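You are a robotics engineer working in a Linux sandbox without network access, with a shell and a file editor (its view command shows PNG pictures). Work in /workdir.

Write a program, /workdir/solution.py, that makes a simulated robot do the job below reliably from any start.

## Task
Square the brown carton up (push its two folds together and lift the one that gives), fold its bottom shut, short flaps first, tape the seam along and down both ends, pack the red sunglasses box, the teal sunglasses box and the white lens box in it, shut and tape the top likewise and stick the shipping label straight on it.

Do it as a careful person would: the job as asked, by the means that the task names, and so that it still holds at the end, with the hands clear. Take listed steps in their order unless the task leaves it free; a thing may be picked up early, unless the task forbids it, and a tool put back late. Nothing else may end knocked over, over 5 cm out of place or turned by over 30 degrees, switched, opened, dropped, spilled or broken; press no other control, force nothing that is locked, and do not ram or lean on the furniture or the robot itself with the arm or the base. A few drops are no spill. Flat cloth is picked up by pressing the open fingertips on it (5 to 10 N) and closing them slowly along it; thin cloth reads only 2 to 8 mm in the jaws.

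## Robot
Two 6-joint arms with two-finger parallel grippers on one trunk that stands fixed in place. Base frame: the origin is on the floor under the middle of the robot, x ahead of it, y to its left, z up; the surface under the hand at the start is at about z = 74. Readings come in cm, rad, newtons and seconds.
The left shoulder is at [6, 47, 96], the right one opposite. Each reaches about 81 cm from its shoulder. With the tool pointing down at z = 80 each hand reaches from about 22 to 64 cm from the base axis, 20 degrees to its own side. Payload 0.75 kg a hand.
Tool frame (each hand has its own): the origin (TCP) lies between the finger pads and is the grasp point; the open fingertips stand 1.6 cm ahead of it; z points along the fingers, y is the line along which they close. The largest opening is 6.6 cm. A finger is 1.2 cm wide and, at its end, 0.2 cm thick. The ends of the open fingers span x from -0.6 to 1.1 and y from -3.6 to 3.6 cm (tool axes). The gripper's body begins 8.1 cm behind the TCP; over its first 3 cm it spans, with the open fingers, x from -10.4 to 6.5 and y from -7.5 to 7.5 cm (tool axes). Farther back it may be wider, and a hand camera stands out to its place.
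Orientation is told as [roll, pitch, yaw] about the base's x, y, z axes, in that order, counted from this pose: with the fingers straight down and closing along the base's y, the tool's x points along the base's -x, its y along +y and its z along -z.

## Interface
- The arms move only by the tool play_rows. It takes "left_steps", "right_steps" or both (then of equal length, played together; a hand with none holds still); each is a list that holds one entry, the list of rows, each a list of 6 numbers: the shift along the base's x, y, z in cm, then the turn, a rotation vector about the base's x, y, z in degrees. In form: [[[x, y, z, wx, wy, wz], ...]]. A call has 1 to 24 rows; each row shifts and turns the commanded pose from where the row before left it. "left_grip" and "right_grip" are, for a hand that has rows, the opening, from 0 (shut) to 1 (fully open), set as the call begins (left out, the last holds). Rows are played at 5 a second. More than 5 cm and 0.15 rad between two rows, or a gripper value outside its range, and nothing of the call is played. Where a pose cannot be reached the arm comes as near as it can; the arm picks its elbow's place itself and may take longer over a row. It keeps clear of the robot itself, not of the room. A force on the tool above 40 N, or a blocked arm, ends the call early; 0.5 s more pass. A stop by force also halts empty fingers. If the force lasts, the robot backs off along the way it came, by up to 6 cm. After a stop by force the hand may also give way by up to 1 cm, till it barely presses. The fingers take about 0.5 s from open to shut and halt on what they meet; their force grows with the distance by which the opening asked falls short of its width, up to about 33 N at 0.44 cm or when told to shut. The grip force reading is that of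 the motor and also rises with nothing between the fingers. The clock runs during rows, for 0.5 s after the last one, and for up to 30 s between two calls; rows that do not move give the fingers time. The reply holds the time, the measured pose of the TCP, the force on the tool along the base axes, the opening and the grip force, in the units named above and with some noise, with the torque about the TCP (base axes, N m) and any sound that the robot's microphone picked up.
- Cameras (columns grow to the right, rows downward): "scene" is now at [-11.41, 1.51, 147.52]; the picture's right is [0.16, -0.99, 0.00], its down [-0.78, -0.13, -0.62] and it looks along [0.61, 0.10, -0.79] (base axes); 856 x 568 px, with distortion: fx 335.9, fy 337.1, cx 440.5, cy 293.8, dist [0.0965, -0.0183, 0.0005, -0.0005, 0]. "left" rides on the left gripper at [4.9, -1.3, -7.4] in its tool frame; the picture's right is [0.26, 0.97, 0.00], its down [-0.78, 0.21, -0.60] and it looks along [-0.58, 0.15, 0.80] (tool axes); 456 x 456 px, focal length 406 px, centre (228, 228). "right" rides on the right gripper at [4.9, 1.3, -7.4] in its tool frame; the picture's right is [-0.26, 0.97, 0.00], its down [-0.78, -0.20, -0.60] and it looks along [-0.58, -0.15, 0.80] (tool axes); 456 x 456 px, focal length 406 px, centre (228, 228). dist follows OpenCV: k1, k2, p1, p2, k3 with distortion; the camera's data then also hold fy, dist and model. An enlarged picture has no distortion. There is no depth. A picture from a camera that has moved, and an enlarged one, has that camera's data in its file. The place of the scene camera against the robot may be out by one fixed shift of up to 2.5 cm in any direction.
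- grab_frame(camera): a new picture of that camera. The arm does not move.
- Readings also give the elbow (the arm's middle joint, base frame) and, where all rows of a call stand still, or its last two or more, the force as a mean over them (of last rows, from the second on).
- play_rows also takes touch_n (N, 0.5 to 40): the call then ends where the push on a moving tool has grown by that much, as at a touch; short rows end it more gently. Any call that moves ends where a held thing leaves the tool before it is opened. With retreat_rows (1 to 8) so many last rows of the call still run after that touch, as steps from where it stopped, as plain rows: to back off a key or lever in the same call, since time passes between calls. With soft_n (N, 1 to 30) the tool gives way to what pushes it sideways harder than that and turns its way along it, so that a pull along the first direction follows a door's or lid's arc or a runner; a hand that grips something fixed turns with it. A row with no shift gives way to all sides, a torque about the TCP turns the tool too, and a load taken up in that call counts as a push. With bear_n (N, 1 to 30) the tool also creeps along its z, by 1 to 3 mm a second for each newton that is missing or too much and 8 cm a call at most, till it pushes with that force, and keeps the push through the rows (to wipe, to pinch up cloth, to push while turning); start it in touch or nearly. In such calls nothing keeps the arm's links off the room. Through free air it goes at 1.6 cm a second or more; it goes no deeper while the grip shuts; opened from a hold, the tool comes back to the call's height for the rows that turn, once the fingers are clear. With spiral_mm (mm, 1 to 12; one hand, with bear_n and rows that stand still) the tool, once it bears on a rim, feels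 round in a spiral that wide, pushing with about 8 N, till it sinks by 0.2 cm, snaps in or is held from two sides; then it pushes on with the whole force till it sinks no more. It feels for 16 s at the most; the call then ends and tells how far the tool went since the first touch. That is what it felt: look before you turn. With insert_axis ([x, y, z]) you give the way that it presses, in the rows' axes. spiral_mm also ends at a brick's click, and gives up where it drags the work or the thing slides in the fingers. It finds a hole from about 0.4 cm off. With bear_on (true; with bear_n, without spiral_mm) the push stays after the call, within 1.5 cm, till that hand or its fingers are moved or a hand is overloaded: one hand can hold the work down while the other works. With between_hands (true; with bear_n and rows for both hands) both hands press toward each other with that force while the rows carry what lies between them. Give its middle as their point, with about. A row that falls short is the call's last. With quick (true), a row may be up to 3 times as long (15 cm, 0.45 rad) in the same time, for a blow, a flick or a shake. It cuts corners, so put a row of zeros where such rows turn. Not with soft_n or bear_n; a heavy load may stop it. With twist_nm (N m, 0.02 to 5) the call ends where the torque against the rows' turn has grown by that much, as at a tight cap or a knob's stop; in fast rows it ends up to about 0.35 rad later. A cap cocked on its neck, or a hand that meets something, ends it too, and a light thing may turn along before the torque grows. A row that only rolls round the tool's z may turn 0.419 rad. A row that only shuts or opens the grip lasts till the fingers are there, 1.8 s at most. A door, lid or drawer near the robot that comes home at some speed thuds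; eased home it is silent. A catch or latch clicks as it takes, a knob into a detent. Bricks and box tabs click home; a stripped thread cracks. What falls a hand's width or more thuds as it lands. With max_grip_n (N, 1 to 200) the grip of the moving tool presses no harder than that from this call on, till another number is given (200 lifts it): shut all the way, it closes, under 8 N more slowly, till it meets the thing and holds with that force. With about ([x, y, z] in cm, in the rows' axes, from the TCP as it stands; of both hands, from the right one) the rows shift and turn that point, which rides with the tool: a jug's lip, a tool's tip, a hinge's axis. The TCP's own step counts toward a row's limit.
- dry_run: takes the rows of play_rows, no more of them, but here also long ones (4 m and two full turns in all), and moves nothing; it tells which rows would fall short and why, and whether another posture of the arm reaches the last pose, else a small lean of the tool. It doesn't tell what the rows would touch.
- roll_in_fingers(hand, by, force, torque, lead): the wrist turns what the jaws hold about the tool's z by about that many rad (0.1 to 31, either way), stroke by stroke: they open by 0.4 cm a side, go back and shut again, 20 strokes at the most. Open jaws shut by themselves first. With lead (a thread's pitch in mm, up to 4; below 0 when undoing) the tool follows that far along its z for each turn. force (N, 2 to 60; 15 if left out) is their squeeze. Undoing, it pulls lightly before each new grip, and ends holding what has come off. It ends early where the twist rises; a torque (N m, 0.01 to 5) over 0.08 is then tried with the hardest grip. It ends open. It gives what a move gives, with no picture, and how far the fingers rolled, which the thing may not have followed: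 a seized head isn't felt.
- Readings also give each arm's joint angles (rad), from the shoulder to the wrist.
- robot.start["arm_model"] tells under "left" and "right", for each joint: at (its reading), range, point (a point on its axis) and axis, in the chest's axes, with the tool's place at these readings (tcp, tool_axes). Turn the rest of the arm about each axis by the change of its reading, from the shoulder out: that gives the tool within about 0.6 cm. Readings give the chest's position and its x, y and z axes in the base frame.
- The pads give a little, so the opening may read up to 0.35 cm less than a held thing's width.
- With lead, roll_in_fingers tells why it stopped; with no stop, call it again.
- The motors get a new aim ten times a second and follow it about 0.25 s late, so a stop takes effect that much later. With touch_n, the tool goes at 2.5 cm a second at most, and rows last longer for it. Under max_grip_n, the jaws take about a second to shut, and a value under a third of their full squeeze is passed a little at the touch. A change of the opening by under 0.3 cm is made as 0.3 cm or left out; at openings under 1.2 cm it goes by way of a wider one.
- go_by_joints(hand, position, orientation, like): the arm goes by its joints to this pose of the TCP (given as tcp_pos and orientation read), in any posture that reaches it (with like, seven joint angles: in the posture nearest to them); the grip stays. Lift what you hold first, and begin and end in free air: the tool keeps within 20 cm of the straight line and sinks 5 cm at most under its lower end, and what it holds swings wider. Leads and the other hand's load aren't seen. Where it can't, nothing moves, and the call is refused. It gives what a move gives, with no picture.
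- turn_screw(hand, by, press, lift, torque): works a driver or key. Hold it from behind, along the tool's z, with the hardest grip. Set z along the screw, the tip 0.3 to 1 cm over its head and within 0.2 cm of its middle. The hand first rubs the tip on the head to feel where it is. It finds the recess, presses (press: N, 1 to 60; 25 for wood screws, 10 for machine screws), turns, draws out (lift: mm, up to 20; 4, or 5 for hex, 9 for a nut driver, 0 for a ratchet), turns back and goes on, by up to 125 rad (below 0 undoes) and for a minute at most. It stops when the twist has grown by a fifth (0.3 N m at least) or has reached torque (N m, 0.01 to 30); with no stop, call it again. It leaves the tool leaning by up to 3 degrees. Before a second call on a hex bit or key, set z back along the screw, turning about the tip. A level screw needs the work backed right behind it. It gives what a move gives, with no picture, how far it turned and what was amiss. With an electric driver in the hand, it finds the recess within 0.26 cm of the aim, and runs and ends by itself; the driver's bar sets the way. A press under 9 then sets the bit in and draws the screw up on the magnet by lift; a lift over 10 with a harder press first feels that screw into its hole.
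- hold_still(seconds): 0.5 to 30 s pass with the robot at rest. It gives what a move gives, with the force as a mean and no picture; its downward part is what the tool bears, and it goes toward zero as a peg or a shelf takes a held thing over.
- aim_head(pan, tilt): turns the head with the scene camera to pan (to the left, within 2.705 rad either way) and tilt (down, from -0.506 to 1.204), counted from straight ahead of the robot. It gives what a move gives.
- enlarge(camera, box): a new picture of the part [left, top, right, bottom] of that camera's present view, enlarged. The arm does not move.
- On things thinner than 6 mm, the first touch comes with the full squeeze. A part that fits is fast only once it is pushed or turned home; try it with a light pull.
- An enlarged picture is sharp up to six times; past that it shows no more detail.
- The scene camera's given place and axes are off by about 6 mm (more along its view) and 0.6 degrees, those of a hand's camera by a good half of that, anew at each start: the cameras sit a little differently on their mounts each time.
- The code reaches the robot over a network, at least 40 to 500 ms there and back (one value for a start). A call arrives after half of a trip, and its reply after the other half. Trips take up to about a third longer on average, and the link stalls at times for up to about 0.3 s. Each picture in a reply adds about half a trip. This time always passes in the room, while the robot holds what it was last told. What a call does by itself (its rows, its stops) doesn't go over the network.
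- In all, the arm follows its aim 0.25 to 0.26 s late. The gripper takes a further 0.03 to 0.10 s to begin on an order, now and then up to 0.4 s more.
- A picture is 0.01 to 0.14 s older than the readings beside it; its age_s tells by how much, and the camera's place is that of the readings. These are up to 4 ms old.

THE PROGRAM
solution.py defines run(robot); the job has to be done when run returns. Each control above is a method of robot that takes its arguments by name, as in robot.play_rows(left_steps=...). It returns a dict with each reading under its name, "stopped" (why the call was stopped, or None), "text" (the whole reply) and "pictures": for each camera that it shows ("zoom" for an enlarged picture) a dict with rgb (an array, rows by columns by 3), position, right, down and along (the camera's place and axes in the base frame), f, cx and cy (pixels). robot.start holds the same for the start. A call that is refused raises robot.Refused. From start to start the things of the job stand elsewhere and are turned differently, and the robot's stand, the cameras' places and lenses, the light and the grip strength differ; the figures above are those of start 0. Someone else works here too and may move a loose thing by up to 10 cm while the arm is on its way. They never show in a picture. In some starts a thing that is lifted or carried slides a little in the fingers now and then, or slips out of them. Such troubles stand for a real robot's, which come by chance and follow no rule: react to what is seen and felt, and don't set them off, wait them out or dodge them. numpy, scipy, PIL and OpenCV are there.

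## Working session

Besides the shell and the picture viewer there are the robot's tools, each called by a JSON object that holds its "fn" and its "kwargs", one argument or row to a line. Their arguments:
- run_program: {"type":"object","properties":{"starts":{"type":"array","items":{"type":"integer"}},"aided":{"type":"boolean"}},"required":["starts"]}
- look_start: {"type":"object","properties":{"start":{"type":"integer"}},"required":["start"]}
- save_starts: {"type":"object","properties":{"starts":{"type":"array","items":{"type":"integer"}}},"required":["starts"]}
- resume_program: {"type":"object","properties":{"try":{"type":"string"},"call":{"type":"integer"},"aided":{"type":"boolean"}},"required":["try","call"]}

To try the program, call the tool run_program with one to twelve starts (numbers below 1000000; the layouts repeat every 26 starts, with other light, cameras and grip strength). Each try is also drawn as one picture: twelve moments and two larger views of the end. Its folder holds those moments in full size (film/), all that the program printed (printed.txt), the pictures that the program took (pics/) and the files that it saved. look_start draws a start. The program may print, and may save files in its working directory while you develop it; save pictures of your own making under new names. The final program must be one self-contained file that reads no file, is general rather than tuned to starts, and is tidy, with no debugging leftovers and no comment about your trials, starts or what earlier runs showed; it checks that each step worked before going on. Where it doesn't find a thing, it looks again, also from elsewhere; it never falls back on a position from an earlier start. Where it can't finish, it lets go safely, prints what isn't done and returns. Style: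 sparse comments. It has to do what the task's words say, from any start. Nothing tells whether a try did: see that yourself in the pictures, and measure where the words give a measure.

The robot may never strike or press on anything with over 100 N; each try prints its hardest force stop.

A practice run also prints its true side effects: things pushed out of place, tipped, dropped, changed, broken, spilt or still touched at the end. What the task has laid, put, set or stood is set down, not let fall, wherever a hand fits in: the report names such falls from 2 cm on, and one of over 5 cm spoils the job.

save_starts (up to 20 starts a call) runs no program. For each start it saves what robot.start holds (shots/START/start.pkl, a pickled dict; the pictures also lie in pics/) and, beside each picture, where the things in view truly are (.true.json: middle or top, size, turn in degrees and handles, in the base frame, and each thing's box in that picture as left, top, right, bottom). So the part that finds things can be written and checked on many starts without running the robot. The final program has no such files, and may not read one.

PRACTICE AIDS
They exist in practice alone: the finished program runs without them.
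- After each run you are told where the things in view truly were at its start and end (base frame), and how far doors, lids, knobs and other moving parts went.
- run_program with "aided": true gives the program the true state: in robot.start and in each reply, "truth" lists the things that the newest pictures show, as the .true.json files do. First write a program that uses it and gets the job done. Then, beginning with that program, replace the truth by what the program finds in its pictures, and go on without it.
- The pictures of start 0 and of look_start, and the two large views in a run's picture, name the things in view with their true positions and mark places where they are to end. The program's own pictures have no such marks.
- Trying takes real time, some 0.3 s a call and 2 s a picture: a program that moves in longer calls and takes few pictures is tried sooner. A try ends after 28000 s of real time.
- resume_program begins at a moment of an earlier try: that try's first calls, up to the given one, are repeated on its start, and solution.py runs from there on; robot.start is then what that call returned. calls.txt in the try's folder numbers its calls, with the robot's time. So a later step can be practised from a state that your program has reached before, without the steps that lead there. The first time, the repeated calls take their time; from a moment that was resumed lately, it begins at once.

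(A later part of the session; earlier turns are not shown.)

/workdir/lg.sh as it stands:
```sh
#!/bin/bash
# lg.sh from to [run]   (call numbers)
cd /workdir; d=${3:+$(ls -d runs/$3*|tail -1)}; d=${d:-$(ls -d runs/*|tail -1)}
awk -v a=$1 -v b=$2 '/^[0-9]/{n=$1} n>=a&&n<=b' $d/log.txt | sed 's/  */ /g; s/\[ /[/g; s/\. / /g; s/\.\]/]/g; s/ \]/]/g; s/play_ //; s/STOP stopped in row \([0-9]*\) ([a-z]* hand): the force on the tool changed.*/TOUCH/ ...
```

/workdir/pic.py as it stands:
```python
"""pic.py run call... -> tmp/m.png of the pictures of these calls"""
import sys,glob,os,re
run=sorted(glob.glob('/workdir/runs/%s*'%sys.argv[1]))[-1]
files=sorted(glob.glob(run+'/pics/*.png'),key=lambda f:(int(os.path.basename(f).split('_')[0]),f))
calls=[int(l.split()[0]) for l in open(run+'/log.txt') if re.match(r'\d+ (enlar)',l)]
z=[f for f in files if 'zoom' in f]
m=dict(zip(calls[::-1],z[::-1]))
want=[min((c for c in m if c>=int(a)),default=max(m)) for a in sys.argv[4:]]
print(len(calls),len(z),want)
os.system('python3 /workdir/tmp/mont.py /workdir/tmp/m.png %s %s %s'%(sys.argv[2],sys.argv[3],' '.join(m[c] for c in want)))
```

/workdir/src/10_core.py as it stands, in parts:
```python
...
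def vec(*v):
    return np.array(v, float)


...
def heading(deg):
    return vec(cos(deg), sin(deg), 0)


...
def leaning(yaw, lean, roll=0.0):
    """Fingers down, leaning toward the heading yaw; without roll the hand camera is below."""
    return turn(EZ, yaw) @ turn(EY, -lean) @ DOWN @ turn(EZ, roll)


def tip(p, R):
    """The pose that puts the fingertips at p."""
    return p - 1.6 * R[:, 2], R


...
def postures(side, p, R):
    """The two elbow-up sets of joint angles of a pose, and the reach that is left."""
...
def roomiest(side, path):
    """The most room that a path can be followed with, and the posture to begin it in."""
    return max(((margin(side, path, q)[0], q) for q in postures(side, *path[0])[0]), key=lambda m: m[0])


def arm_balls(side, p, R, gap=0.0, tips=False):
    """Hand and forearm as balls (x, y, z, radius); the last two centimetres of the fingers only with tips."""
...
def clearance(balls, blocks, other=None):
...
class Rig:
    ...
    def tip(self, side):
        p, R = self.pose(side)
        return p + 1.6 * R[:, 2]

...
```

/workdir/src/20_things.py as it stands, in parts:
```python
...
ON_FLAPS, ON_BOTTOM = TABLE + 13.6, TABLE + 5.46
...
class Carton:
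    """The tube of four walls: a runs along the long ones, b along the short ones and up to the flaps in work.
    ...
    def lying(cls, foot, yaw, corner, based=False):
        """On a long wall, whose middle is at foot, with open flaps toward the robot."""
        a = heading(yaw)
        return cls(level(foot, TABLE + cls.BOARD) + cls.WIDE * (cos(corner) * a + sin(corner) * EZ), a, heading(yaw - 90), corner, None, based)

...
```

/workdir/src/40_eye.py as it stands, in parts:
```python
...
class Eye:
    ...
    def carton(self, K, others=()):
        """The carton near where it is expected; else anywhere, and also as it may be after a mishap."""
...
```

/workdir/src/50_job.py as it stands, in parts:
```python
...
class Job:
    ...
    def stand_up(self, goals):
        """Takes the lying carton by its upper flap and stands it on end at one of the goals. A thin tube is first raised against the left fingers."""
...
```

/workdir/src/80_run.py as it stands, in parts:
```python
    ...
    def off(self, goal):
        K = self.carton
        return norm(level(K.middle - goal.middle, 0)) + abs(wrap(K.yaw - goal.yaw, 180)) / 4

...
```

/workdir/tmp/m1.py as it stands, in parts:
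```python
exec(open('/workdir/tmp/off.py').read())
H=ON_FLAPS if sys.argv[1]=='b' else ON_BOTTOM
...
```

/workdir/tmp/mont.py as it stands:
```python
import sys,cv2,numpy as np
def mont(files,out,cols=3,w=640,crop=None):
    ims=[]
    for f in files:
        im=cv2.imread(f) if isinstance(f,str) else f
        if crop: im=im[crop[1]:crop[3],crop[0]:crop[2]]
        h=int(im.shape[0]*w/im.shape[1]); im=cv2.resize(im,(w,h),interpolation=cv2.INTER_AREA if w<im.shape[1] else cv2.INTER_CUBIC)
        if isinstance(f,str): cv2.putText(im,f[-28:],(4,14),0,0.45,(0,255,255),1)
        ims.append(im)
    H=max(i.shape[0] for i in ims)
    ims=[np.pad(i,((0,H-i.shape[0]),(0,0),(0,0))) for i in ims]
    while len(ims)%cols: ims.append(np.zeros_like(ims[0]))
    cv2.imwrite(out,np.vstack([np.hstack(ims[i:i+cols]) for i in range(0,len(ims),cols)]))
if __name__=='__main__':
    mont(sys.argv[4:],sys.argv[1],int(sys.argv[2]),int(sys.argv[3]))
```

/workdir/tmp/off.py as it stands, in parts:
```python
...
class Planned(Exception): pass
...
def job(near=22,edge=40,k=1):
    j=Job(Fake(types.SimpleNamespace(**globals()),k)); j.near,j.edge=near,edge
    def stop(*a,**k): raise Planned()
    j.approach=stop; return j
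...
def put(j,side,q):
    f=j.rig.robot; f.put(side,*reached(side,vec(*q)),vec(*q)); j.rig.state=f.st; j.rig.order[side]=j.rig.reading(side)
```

```bash
cd /workdir && awk '/MARK stand 207/{on=1} on' runs/095_start3/notes.txt | cut -c1-170 | head -50; python3 pic.py 095_start3 3 480 235 241 257 279 285 301
```

```text
   MARK stand 207
   carton 265 0.92
   LOOK 210 lies [ 47.1 -18.  -91.5   2.    0.    0.    0.    0. ] | truth None None {}
   plan left 1.55 
   moved? brown [-0.17  0.09 -0.53] 221 222
   calibrated [-0.13 -0.81  0.96 -0.6   0.22 -0.15 -1.19  0.37 -0.26  1.99 -2.44 -0.01 -0.87  0.03  0.05  1.19  1.41  0.04] 26 0.05 [0.05 0.09]
   push 0.02 1.79
   push 0.36 1.78
   lift 0.67 41.2 -1.12 [ 0.2 -4.5 -1.8]
   carton 194 0.66
   plan right 1.76 (28, 60, 1, -5, array([38. , -5. , 87.6]), -62.0)
   moved? brown [ 0.02 -0.19 -0.06] 156 156
   pinch [0.0]
   TROUBLE 244 the fingers have missed a flap
   MARK stand 254
   carton 182 0.66
   LOOK 257 lies [ 48.8 -18.4 -82.2   2.    0.    0.    0.    0. ] | truth None None {}
   plan left 1.58 
   moved? brown [ 0.05 -0.66 -0.5 ] 158 156
   calibrated [-0.02 -0.81  1.   -0.61  0.36 -0.18 -1.25  0.4  -0.22  1.95 -2.46 -0.04 -0.98  0.33  0.    1.16  1.45  0.05] 26 0.05 [0.04 0.26]
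   push 0.2 2.15
   lift -0.42 41.0 -2.63 [ 0.1 -2.4 -1.3]
   carton 183 0.65
   wide [(180, 0.65)]
   plan right 2.0 (36, 60, 1, -5, array([38. , -5. , 87.6]), -62.0)
   moved? brown [ 0.01 -0.11 -0.11] 163 161
   pinch [0.0]
   TROUBLE 288 the fingers have missed a flap
   MARK stand 298
   carton 187 0.7
   LOOK 301 lies [ 51.5 -18.9 -75.7   2.    0.    0.    0.    0. ] | truth None None {}
   plan left 1.32 
   moved? brown [-0.24  0.14 -0.38] 165 162
   calibrated [-0.12 -0.8   0.96 -0.61  0.24 -0.15 -1.18  0.41 -0.25  1.97 -2.42  0.01 -0.87  0.07  0.04  1.18  1.4   0.04] 26 0.05 [0.06 0.08]
   push -0.01 2.15
   push 0.3 2.03
   lift 0.14 40.8 -1.81 [-2.8  1.2 -1.4]
   carton 173 0.64
   wide [(165, 0.65)]
   MARK stand 326
   carton 189 0.65
   wide [(187, 0.65), (185, 0.65), (187, 0.65), (59, 0.34)]
   LOOK 334 lies [ 51.1 -17.9 -75.2  15.7   0.    0.    0.    0. ] | truth None None {}
   plan left 1.5 
   moved? brown [-0.16 -0.01 -0.79] 168 168
   calibrated [-0.11 -0.81  0.96 -0.61  0.24 -0.16 -1.19  0.39 -0.25  1.97 -2.42 -0.02 -0.88  0.08  0.04  1.18  1.41  0.04] 26 0.05 [0.05 0.09]
   push -0.0 1.93
   push 0.21 1.79
   lift 0.16 40.6 -1.66 [-1.5 -0.2 -1.1]
   carton 178 0.67
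82 82 [235, 241, 257, 279, 285, 301]
```

View /workdir/tmp/m.png

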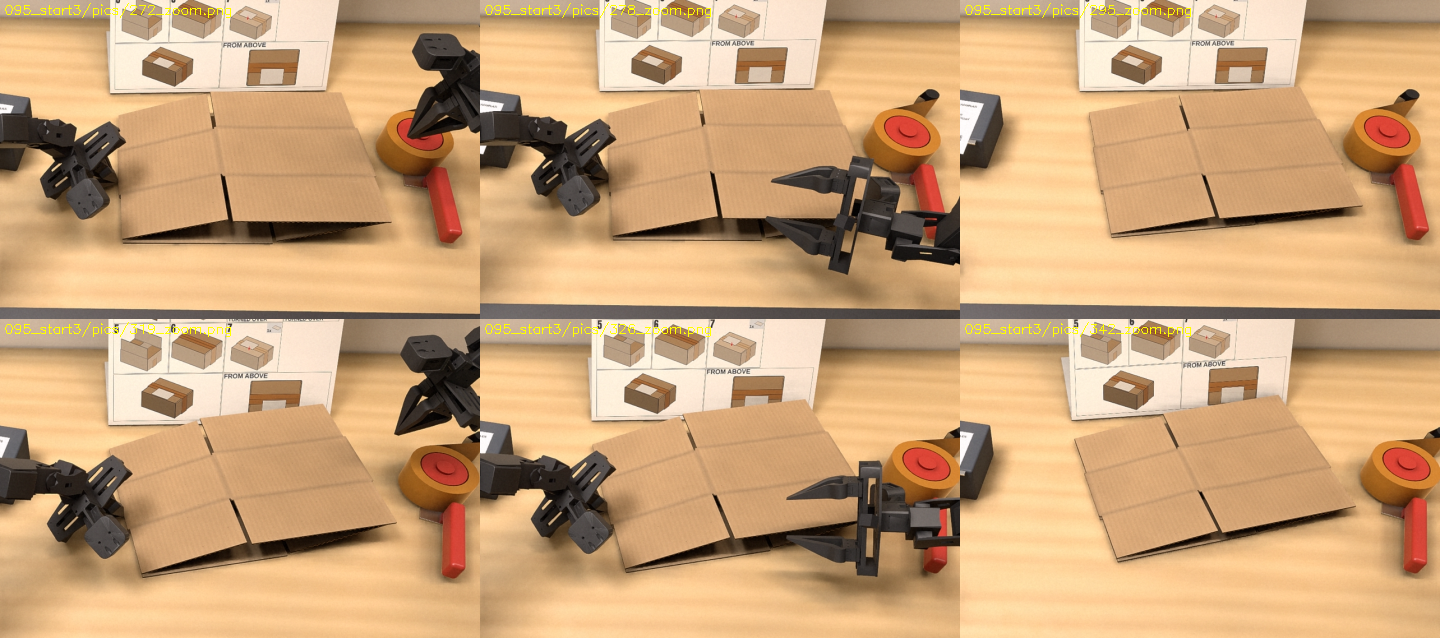

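```bash
cd /workdir && for d in runs/08[0-3]* runs/095*; do echo $d $(grep -B3 -A3 -E "plan right [0-9.]+ \([0-9]+, -?[0-9]+, -?1, -5" $d/notes.txt | grep -E "carton|plan|pinch" | sed 's/array//; s/  */ /g' | head -4); done; sed -n 1,200p src/30_sight.py
```

```text
runs/080_start3
runs/080_start5 carton 194 0.67 plan right 1.95 (20, 30, -1, -5, ([ 44. , -13.5, 87.6]), -80.0) pinch 0.32
runs/080_start6
runs/081_start3 carton 189 0.66 plan right 1.72 (20, 60, 1, -5, ([38. , -5. , 87.6]), -62.0) pinch 0.0 carton 168 0.63
runs/081_start5 carton 184 0.64 plan right 1.97 (12, 60, -1, -5, ([43. , -5. , 87.6]), -76.0) pinch 0.29
runs/082_start3 carton 186 0.64 plan right 1.83 (28, 60, -1, -5, ([38. , -5. , 87.6]), -62.0) show before pinch 306 pinch [0.52]
runs/082_start5 carton 192 0.66 plan right 1.92 (12, 60, -1, -5, ([43. , -5. , 87.6]), -76.0) show before pinch 190 pinch [0.29]
runs/083_start3
runs/095_start3 carton 194 0.66 plan right 1.76 (28, 60, 1, -5, ([38. , -5. , 87.6]), -62.0) pinch [0.0] carton 183 0.65
runs/095_start5 carton 205 0.71 plan right 2.0 (20, 60, -1, -5, ([43. , -5. , 87.6]), -76.0) pinch [0.32]


# ---------------------------------------------------------------- finding shapes in pictures

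def ramp(x, low, high):
    return np.clip((x - low) / (high - low), 0, 1)


def blur(image, pixels):
    return cv2.GaussianBlur(image, (0, 0), pixels)


def percentile(values, mask, share):
    return np.percentile(values[mask] if mask.any() else values, share)


class View:
    """A picture with its camera, whose place is corrected by a shift and a small turn."""

    def __init__(self, picture, correction=np.zeros(6), scale=1.0):
        self.rgb = cv2.resize(picture["rgb"], None, fx=scale, fy=scale, interpolation=cv2.INTER_AREA).astype(np.float32)
        self.origin = vec(*picture["position"]) + correction[:3]
        self.axes = spin(correction[3:]) @ np.column_stack([picture[k] for k in ("right", "down", "along")])
        self.f = scale * vec(picture["f"], picture.get("fy", picture["f"]))
        self.centre = scale * (vec(picture["cx"], picture["cy"]) + 0.5) - 0.5
        self.bulge = picture.get("dist", (0, 0))[:2]
        self.size, self.whole = vec(*self.rgb.shape[1::-1]), "dist" in picture

    def stretch(self, xy):
        q = np.minimum((xy ** 2).sum(-1, keepdims=True), 3)
        return 1 + q * (self.bulge[0] + q * self.bulge[1])

    def project(self, points):
        d = (points - self.origin) @ self.axes
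        xy = d[..., :2] / np.maximum(d[..., 2:], 1)
        return (xy * self.stretch(xy) if self.bulge[0] else xy) * self.f + self.centre

    def on_plane(self, pixels, z):
        xy = bent = (np.asarray(pixels, float) - self.centre) / self.f
        for _ in range(6):
            xy = bent / self.stretch(xy)
        way = np.concatenate([xy, np.ones_like(xy[..., :1])], -1) @ self.axes.T
        return self.origin + way * (z - self.origin[2]) / np.minimum(way[..., 2:], -1e-3)

    def pixels_per_cm(self, p):
        return self.f[0] / max(1.0, (p - self.origin) @ self.axes[:, 2])

    def index(self, points):
        """Rows and columns of points, and whether they are in the picture."""
        uv = np.rint(self.project(points))
        near = np.clip(uv, 0, self.size - 1).astype(np.int32)
        return near[..., 1], near[..., 0], (near == uv).all(-1)

    def at(self, image, points):
        rows, columns, inside = self.index(points)
        return image[rows, columns] * inside

    def cover(self, balls):
        mask = np.zeros(self.rgb.shape[:2], np.uint8)
        for *p, r in balls:
            if (p - self.origin) @ self.axes[:, 2] > 8:
                cv2.circle(mask, tuple(int(c) for c in self.project(vec(*p))), int((r + 0.7) * self.pixels_per_cm(vec(*p))), 1, -1)
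        return mask > 0

    def colour(self, name):
        """How much each pixel looks like the named colour, from 0 to 1. The table's wood sets the scale."""
        r, g, b = np.log(blur(self.rgb, 0.7) + 4).transpose(2, 0, 1)
        x, y = r - g, g - b
        wooden = ramp(x, -0.05, 0.03) * ramp(x, 0.55, 0.45) * ramp(y, 0.12, 0.2) * ramp(y, 0.75, 0.6)
        light = g - percentile(g, wooden > 0.9, 80)
        table = (wooden > 0.9) & (r < np.log(252)) & (light > -0.4)
        if name == "brown":
            hue = blur(x / np.maximum(x + y, 0.1), 1.5)
            return wooden * np.maximum(ramp(hue - percentile(hue, table, 25), 0.005, 0.04), ramp(light, -0.3, -0.9))
        if name == "white":
            return ramp(x + y - percentile(x + y, table, 60), -0.33, -0.42) * ramp(x, -0.25, -0.12) * ramp(light, -0.3, -0.05)
        return {"red": ramp(x - np.maximum(y, 0), 0.25, 0.45), "teal": ramp(x, -0.1, -0.3) * ramp(y, -0.3, -0.2),
                "orange": ramp(y, 0.62, 0.85) * ramp(x - y, 0.1, -0.1),
                "black": ramp(light, -0.5, -0.9) * ramp(np.abs(x) + np.abs(y), 0.75, 0.55)}[name]

    def edges(self, length):
        """For twelve directions, how sharp an edge of this length runs through each pixel."""
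        log = np.log(self.rgb + 12)
        layers = blur(np.dstack([log.mean(2), 0.7 * (log[..., 0] - log[..., 2])]), 0.9)
        gx, gy = (cv2.Sobel(layers, cv2.CV_32F, k, 1 - k, scale=1 / 8) for k in (1, 0))
        n = int(length / 2) + 1
        v, u = np.mgrid[-n:n + 1, -n:n + 1]
        steep = []
        for t in range(0, 180, 15):
            line = np.exp(-((u * cos(t) + v * sin(t)) / (0.7 * n)) ** 2 - ((v * cos(t) - u * sin(t)) / 0.7) ** 2)
            across = (gy * cos(t) - gx * sin(t)).astype(np.float32)
            steep.append(np.abs(cv2.filter2D(across, -1, line / line.sum())).max(2))
        most = np.max(steep, 0) + 1e-6
        return [ramp(g - blur(g, 4), 0.002, 0.016) * ramp(g / most, 0.55, 0.85) for g in steep]


def headings(deg):
    return np.stack([cos(deg), sin(deg), 0 * deg], -1)


def carton_panels(q, height, based):
    """The carton as rectangles (middle and two half sides) for rows q of x, y, yaw, corner and four flap angles.

    It lies on a long wall if height is None. A rectangle's four edges and its colour get weights; shared edges count once."""
    a, corner, K = headings(q[:, 2]), q[:, 3:4], Carton
    up = headings(q[:, 2] - 90) if height is None else np.tile(EZ, (len(q), 1))
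    b = cos(corner) * a + sin(corner) * np.cross(up, a)
    middle = np.c_[q[:, :2], np.full(len(q), height or TABLE + K.BOARD)] + (height is None) * K.WIDE * b
    panels, weights = [], []
    for i, (kind, k) in enumerate(FLAPS):
        short = kind == "short"
        u = k * np.cross(up, b) if short else -k * np.cross(up, a)
        wall, half = middle + k * (K.LONG * a if short else K.WIDE * b) - 0.2 * u, (K.WIDE * b if short else K.LONG * a)
        high, t = K.WALL - short * K.BOARD, q[:, 4 + i:5 + i]
        d = sin(t) * u + cos(t) * up
        panels += [(wall, half, high * up), (wall + (high + 0.2 * sin(t)) * up + K.FLAP / 2 * d, half, K.FLAP / 2 * d)]
        weights += [(short, short, 0.7, 0.7, 1), (0.7, 0.7, 0, 1.3, 1)]
        if not based:
            panels.append((wall - (high + K.FLAP / 2) * up, half, K.FLAP / 2 * up))
            weights.append((short, short, 1, 0, 1))
    if based:
        panels.append((middle - (K.WALL + 0.2) * up, K.LONG * a, K.WIDE * b))
        weights.append((0, 0, 0, 0, 1))
    return np.transpose(panels, (2, 0, 1, 3)), np.array(weights, float)


def box_panels(q, size, floor, sides=1):
    """A box or, with no height, a sheet, for rows q of x, y and yaw."""
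    middle = np.c_[q[:, :2], np.full(len(q), floor + size[2] / 2)]
    x, y, z = headings(q[:, 2]) * size[0] / 2, headings(q[:, 2] + 90) * size[1] / 2, np.tile(EZ * size[2] / 2, (len(q), 1))
    panels = [(middle + z, x, y)] + [(middle + k * out, along, z) for out, along in ((x, y), (y, x)) for k in (-1, 1) if size[2]]
    weights = [(1, 1, 1, 1, 1)] + [(0.5, 0.5, 0.7, 0, sides)] * (len(panels) - 1)
    return np.transpose(panels, (2, 0, 1, 3)), np.array(weights, float)


class Match:
    """Fits shapes made of rectangles to the edges and the colour in a view."""
    ALONG = np.linspace(-0.84, 0.84, 6)
    SPOTS = np.vstack([np.c_[np.full(6, k), t] for t in [ALONG] for k in (-1, 1)] + [np.c_[t, np.full(6, k)] for t in [ALONG] for k in (-1, 1)]
                      + [list(product((-0.7, 0, 0.7), repeat=2))])

    def __init__(self, view, near, colour, weight, hidden, before=()):
        middle, _, half = STAND[0]
        self.view, self.cm = view, view.pixels_per_cm(near)
        self.before = np.reshape([(middle + half * EZ, half * EX, half * EY), *before], (1, -1, 3, 3))
        self.open = ~hidden
        self.colour = weight * (2 * view.colour(colour) - 1)
        sharp = view.edges(1.4 * self.cm)
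        self.levels = []
        for reach in (1.0, 0.45, 0.14):
            disc = cv2.getStructuringElement(cv2.MORPH_ELLIPSE, (2 * int(0.7 * reach * self.cm) + 1,) * 2)
            self.levels.append(np.array([blur(cv2.dilate(e, disc), 0.6 * reach * self.cm) for e in sharp]))

    def score(self, shape, q, level):
        """For each row of q: the length of edge that is found, less what is missing, plus the area in the right colour; and the share found."""
        panels, weights = shape(q)
        view, n = self.view, len(q)
        points = panels[:, :, None, 0] + self.SPOTS @ panels[:, :, 1:]
        frames = np.concatenate([panels, np.repeat(self.before, n, 0)], 1) - [view.origin, 0 * EZ, 0 * EZ]
        duals = np.linalg.inv(frames + 1e-4 * np.eye(3)).transpose(0, 2, 3, 1).reshape(n, 3, -1)
        depth, u, v = np.split((points.reshape(n, -1, 3) - view.origin).astype(np.float32) @ duals.astype(np.float32), 3, axis=2)
        behind = ((depth > 1.009) & (np.maximum(np.abs(u), np.abs(v)) < depth)).any(2).reshape(points.shape[:3])
        rows, columns, inside = view.index(points)
        seen = inside & ~behind & self.open[rows, columns]
        sides = (view.project(panels[:, :, :1] + panels[:, :, 1:]) - view.project(panels[:, :, :1] - panels[:, :, 1:])) / self.cm
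        area = np.abs(sides[..., 0, 0] * sides[..., 1, 1] - sides[..., 0, 1] * sides[..., 1, 0])
        sides = sides[:, :, [1, 1, 0, 0]]
        lengths = np.linalg.norm(sides, axis=3)
        lengths *= weights[:, :4] * (0.5 + 0.5 * ramp(area / (lengths.max(2) + 1e-6), 0, 0.9))[..., None]
        bins = np.rint(np.arctan2(sides[..., 1], sides[..., 0]) * 12 / np.pi).astype(int) % 12
        share = np.repeat(lengths / 6, 6, 2) * seen[..., :24]
        found = (self.levels[level][np.repeat(bins, 6, 2), rows[..., :24], columns[..., :24]] * share).sum((1, 2))
        coloured = ((self.colour[rows[..., 24:], columns[..., 24:]] * seen[..., 24:]).mean(2) * area) @ weights[:, 4]
        return found - 0.25 * share.sum((1, 2)) + coloured, found / (share.sum((1, 2)) + 1)

    def search(self, shape, guess, spread, samples=2500):
        """The best row near the guess, its score and the share of its edges that was found. Flaps don't shut by themselves."""
        dice, guess, spread = np.random.default_rng(0), vec(*guess), vec(*spread)
        n, step = len(guess), vec(1, 1, 4, 5, 8, 8, 8, 8)[:len(guess)] * (spread > 0)

        def rate(q, level):
            doubt = np.log1p((((q - guess) / (spread + 1e-9)) ** 2)).sum(1) + np.maximum(q - guess - 12, 0)[:, 4:].sum(1)
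            return np.concatenate([self.score(shape, q[i:i + 150], level)[0] for i in range(0, len(q), 150)]) - 1.5 * doubt

        def improve(q, level, size, count):
            trials = q[:, None] + size * step * dice.normal(size=(len(q), count, n)) * (dice.random((len(q), count, n)) < 0.5)
            trials[:, 0] = q
            return trials[np.arange(len(q)), rate(trials.reshape(-1, n), level).reshape(len(q), -1).argmax(1)]

        def sweep(q, level):
            for i in np.flatnonzero(spread[4:]) + 4:
                trials = np.repeat(q[:, None], 27, 1)
                trials[:, 1:, i] = np.arange(-20, 106, 5)
                q = trials[np.arange(len(q)), rate(trials.reshape(-1, n), level).reshape(len(q), -1).argmax(1)]
            return q

        def best(q, level, count):
            kept = []
            for row in q[np.argsort(-rate(q, level))[:200]]:
                if len(kept) < count and all((np.abs(row - k) > 1.2 * step + 1e-6).any() for k in kept):
```

```bash
cd /workdir && sed -n 200,215p src/30_sight.py; cat > tmp/s1.py <<'EOF'
exec(open('/workdir/tmp/off.py').read())
import collections
for foot,yaw in (((47,-18),-91.5),((50.8,-6),-90),((47,-12),-75),((52,-15),-100)):
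    j=job(22,40); j.carton=Carton.lying(vec(*foot,0),yaw,18)
    put(j,'left',postures('left',*tip(j.carton.foot-13*j.carton.a,leaning(yaw,25)))[0][0])
    rows=[]
    def plan(side,options,blocks,gap=0,others=None):
        for c,path,goal,tag in options:
            if tag[5]==-62 and tag[0]<=36 and tag[1]>=0:
                cl=[clearance(arm_balls(side,*p,gap),blocks) for p in path]
                rows.append((tag[:3],min(cl),int(np.argmin(cl)),roomiest(side,path[:4])[0],roomiest(side,path)[0]))
        raise Planned()
    j.plan=plan
    try: j.stand_up([Carton(vec(38,-5,ON_FLAPS),heading(-62),corner=45)])
    except Planned: pass
    print(foot,yaw)
    for dip in (12,20,28,36):
        print(dip,' | '.join(' '.join('%4.1f/%3d/%3d'%(r[1],r[3],r[4]) for r in rows if r[0][0]==dip and r[0][1]==s and r[0][2]==1) for s in (0,15,30,45,60)))
EOF
python3 tmp/s1.py
```

```text
                if len(kept) < count and all((np.abs(row - k) > 1.2 * step + 1e-6).any() for k in kept):
                    kept.append(row)
            return np.array(kept)

        q = guess + dice.uniform(-1, 1, (samples, n)) * spread * (np.arange(n) < 4) * np.linspace(0.3, 3, samples)[:, None] ** [1, 1, 0.6, 0.6, 0, 0, 0, 0][:n]
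        q = best(q, 0, 8)
        for level, size, count in ((0, 1.2, 8), (0, 0.8, 5), (1, 0.5, 3), (1, 0.35, 2), (2, 0.2, 1), (2, 0.12, 1)):
            for _ in range(3):
                q = improve(q, level, size, 30)
            q = best(sweep(q, level) if size in (1.2, 0.5) else q, level, count)
        score, share = self.score(shape, q, 2)
        return q[0], score[0], share[0]


def ring(x, y, z, radius, count):
    return [(vec(x, y, z) + radius * heading(t), 3.14 * radius / count * heading(t + 90)) for t in np.linspace(0, 360, count, False)]
      !! limit left [47.4 -4.3 75.5] [-46.  72.  30. -20.  62.  53.] 0.8
(47, -18) -91.5
12 -3.0/ 25/-46 | -3.1/ 16/-28 | -3.5/  0/-35 | -3.7/ 11/-28 | -0.1/ 17/ 17
20 -1.4/ 24/-46 | -1.3/ 16/-28 | -1.5/  6/-35 | -1.8/ 11/-28 |  0.3/ 17/ 17
28  0.4/ 25/-46 |  0.4/ 16/-28 | -0.4/ 11/-35 |  0.2/ 11/-28 |  1.2/ 18/ 18
36  0.9/ 26/-46 |  1.0/ 17/-28 |  0.7/ 13/-35 |  2.1/ 13/-28 |  2.4/ 18/ 18
(50.8, -6) -90
12 -2.5/ 24/-46 | -2.6/ 26/-28 | -2.7/ 22/-35 |  0.3/ 16/  1 |  0.1/ 22/ 11
20  0.0/ 29/-46 |  0.0/ 31/-28 | -0.3/ 30/-35 |  1.2/ 25/  1 |  0.9/ 23/ 11
28  2.4/ 34/-46 |  2.4/ 36/-28 |  2.1/ 33/-35 |  2.8/ 31/  1 |  1.8/ 27/ 11
36  3.8/ 37/-46 |  3.7/ 34/-28 |  3.6/ 35/-35 |  3.4/ 32/  1 |  2.7/ 30/ 11
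(47, -12) -75
12 -2.5/ 22/-46 | -2.5/  7/-28 |  0.0/ 17/ -9 |  0.5/ 23/  9 |  0.1/ 22/ 22
20  0.1/ 22/-46 |  0.2/ 18/-28 |  1.6/ 19/ -9 |  1.6/ 25/  9 |  0.9/ 25/ 25
28  2.4/ 24/-46 |  3.0/ 19/-28 |  3.1/ 20/ -9 |  2.8/ 26/  9 |  1.8/ 27/ 26
36  3.8/ 26/-46 |  3.7/ 22/-28 |  3.6/ 23/ -9 |  3.4/ 28/  9 |  2.7/ 29/ 26
      !! limit left [51.7  0.7 75.6] [-39.  81.  11. -22.  76.  64.] -0.0
(52, -15) -100
12 -2.5/ 26/-46 | -2.6/ 26/-28 | -3.0/ 20/-35 | -2.5/  6/-49 |  0.1/ 17/  2
20 -0.1/ 31/-46 | -0.4/ 32/-28 | -0.7/ 25/-35 | -1.1/ 16/-49 |  0.9/ 19/  2
28  2.2/ 36/-46 |  1.8/ 33/-28 |  1.6/ 25/-35 |  0.8/ 22/-49 |  1.8/ 21/  2
36  3.8/ 40/-46 |  3.7/ 34/-28 |  3.6/ 27/-35 |  2.8/ 23/-49 |  2.7/ 24/  2
```

```bash
cd /workdir && ./lg.sh 324 416 095_start5 | grep -v enlar | cut -c1-90 | sed 's/{[a-z]*_grip: /{/'; python3 pic.py 095_start5 4 400 327 347 372 380 396 404 411 415
```

```text
MARK tape
325 L d[0 0 0] tip[27.2 52.7 105.8] F[2 1 -0] g0.0 
326 R d[0 0 0] tip[26.8 -51.5 106] F[3 -1 1] g0.0 
329 {0.76} L d[0 0 -0] tip[27.2 52.7 105.8] F[2 0 0] g5.0 
330 L d[4.6 -3.2 0] tip[31.5 49.6 106] F[-2 -0 -2] g5.0 
331 go_by {hand: left} L d[0 0 0] tip[48.4 52.1 141.1] F[-2 0 -1] g5.0 
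332 L d[-21.3 -51.7 -20.8] tip[26.2 -1.2 120.6] F[-0 -1 1] g5.0 
333 L d[0.1 -0.4 -21.5] tip[26.2 -1.5 98.2] F[-0 0 1] g5.0 
335 L d[3.4 -6 -1.4] tip[29.4 -7.2 95.9] F[-2 3 1] g5.0 
336 L d[0.2 -0.3 0.9] tip[29.7 -7.6 96.2] F[-1 2 0] g5.0 
337 {0.0, max_grip_n: 200} L d[0 -0 0] tip[29.8 -7.7 96.5] F[-2 1 3] g0.2 
338 L d[0 0 0] tip[29.8 -7.7 96.5] F[-2 1 2] g0.2 
339 L d[-0 -6.6 0.5] tip[30.1 -14 97] F[-1 5 0] g0.2 
340 L d[-0.3 -0.1 -0.2] tip[29.8 -14.1 97] F[-1 3 1] g0.2 
341 {0.38} L d[0 -0 0] tip[29.7 -14.2 96.9] F[-1 2 2] g2.6 
342 L d[-3.5 6.3 0.3] tip[26.3 -8.1 95.9] F[1 -4 -1] g2.6 
MARK tape
343 L d[27.8 36.5 40.2] tip[55.3 29 138.1] F[0 -0 -1] g2.6 
344 go_by {hand: left} L d[0 0 0] tip[36.8 33.2 105.5] F[-0 -1 -1] g2.6 
345 L d[-9.6 19.3 -0] tip[27.3 52.6 105.9] F[2 -0 2] g2.6 
346 R d[0 0 0] tip[26.5 -51.5 106] F[-0 0 0] g0.0 
349 grab_ {camera: scene} 
351 {0.7} R d[0 -0 -0] tip[26.5 -51.4 106.1] F[1 -0 -1] g4.5 
352 R d[21.8 2 -22.3] tip[49.3 -49.2 84.6] F[0 -1 1] g4.5 
353 R d[-0 0 -0] tip[49.3 -49.2 84.5] F[1 -0 1] g4.5 
354 R d[0.1 -0 -2] tip[49.4 -49.2 82.6] F[0 -2 1] g4.5 
355 R d[-0.1 0.1 -0.1] tip[49.3 -49.1 82.4] F[1 0 1] g4.5 
356 {touch_n: 9} R d[0.2 -0.3 -6.9] tip[49.1 -49.3 75.2] F[-1 -1 0] g4.5 
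358 R d[0.5 -0.1 0.4] tip[49.2 -49.1 75.2] F[-3 1 1] g4.5 
359 {0.0, max_grip_n: 200} R d[0 -0 0] tip[49.3 -49.3 75.2] F[-2 1 -1] g2.2 
360 R d[-0.5 0.4 14.8] tip[48.5 -48.8 88] F[-1 0 -7] g2.2 
361 {1.0} L d[0 0 -0] tip[27.3 52.6 105.9] F[0 -0 1] g6.5 
362 L d[19 -33.3 -0.8] tip[46.7 19.5 104.9] F[-2 2 -1] g6.5 
363 L d[-13.6 -28.8 -3.5] tip[33.3 -9.8 101.3] F[-1 4 -1] g6.5 
364 L d[-0.1 -0.1 -6] tip[33.2 -10.3 96.5] F[1 -2 4] g6.5 
365 {0.61} L d[-0.1 -0 -2.5] tip[33.1 -10.6 94.7] F[0 -1 7] g3.9 
366 {0.45} L d[-0.1 -0 -2.7] tip[33.2 -10.9 93.3] F[-2 3 16] g3.0 
367 R d[6.1 7.4 13.9] tip[55.3 -41.5 103.3] F[-5 1 -6] g2.2 
368 R d[0.2 8 12.6] tip[55.6 -33.1 115.9] F[-6 0 -8] g2.2 
369 R d[-0.7 1.5 -1.6] tip[55.7 -31.7 112.9] F[6 0 -2] g2.2 
371 R d[-0.1 1.3 -8.4] tip[55.3 -30.3 104.6] F[5 -0 -4] g2.2 
372 R d[-0.3 0.4 -0] tip[55.1 -29.8 104.6] F[6 -0 -4] g2.2 
373 R d[-0.4 0.3 -0] tip[54.6 -29.5 104.7] F[5 0 -3] g2.2 
374 R d[-0.3 0.4 -0] tip[54.4 -29.2 104.7] F[5 -1 -4] g2.2 
375 R d[-0.3 0.4 -0] tip[54.2 -29.1 104.7] F[7 -2 -3] g2.2 
376 R d[-0.3 0.4 -0] tip[54 -28.9 104.8] F[7 -3 -3] g2.2 
377 R d[-0.3 0.4 -0] tip[53.7 -28.7 104.8] F[9 -3 -3] g2.2 
378 R d[-0.3 0.4 -0] tip[53.5 -28.5 104.9] F[8 -4 -3] g2.2 
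379 R d[-0.3 0.4 -0] tip[53.3 -28.1 104.9] F[7 -3 -2] g2.2 
380 R d[-0.3 0.4 -0] tip[53 -27.7 105] F[8 -4 -3] g2.3 
381 R d[-0.3 0.4 -0] tip[52.8 -27.4 104.9] F[8 -4 -4] g2.3 
382 R d[-0.4 0.3 -0] tip[52.4 -27 104.9] F[8 -4 -3] g2.3 
383 R d[-0 0 1.5] tip[52.1 -27.1 105.4] F[4 -5 -7] g2.3 
384 R d[0.2 0.1 1.5] tip[52.4 -26.9 107.2] F[4 -4 -6] g2.3 
385 R d[0 -0 1.5] tip[52.5 -26.8 108.7] F[3 -4 -7] g2.3 
386 R d[0 -0 1.4] tip[52.6 -26.8 110.2] F[2 -5 -8] g2.3 
387 R d[-0 -0.1 0.6] tip[52.5 -26.8 110.6] F[3 -5 -7] g2.3 
388 R d[-0 -0 1] tip[52.5 -26.5 112] F[2 -3 -4] g2.3 
389 R d[0.1 -0.5 0.7] tip[52.1 -26.3 112.6] F[-2 -1 -7] g2.2 
390 R d[-4.3 4.7 1] tip[48.4 -21.7 113.9] F[4 2 -1] g2.2 
392 R d[-0.1 -0.7 -0.3] tip[48 -22.2 113.4] F[1 1 -5] g2.2 
394 R d[0.1 0.3 -2] tip[48.1 -22.2 112.5] F[4 1 1] g2.2 
396 R d[-0.1 -0 -0.9] tip[47.8 -22.3 112.5] F[3 1 6] g2.2 
398 R d[0.5 -0.5 -0] tip[48.1 -22.5 112.5] F[1 2 2] g2.2 
400 R d[-2 2.2 -0.1] tip[46.6 -20.7 112.4] F[3 1 4] g2.2 
402 R d[-2.8 2.8 -0.1] tip[43.8 -17.9 112.4] F[3 0 4] g2.2 
404 R d[-1.4 1.5 -0] tip[42.3 -16.4 112.3] F[3 1 3] g2.2 
406 L d[-1.2 1.6 4] tip[32 -9.1 93.3] F[2 -5 2] g3.0 
407 L d[0.1 0 2.5] tip[31.8 -8.6 94.4] F[-1 0 -2] g3.0 
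408 L d[0.1 0 2.5] tip[32 -8.6 96.9] F[1 -1 -1] g3.0 
409 {0.61} L d[0 -0 0] tip[31.9 -8.7 96.9] F[1 -0 -2] g4.0 
410 L d[2 4.2 2.5] tip[33.4 -4.9 99.6] F[-1 -0 -2] g4.0 
411 L d[-0 3.1 10.4] tip[33.4 -2.5 110.6] F[0 -2 -2] g4.0 
412 L d[7.8 -7 -16.1] tip[40.4 -8.8 96.3] F[-5 4 -1] g4.0 
413 L d[-0.1 0.1 -6.6] tip[40.6 -9.3 92.9] F[2 1 18] g4.0 
414 R d[-1.4 2 -0] tip[40.4 -14.9 112.3] F[-2 -2 -2] g2.2 
416 R d[-0.1 0.2 8] tip[40.3 -14.3 119.8] F[-3 -3 -8] g2.2 
265 265 [327, 347, 391, 391, 397, 405, 415, 415]
```

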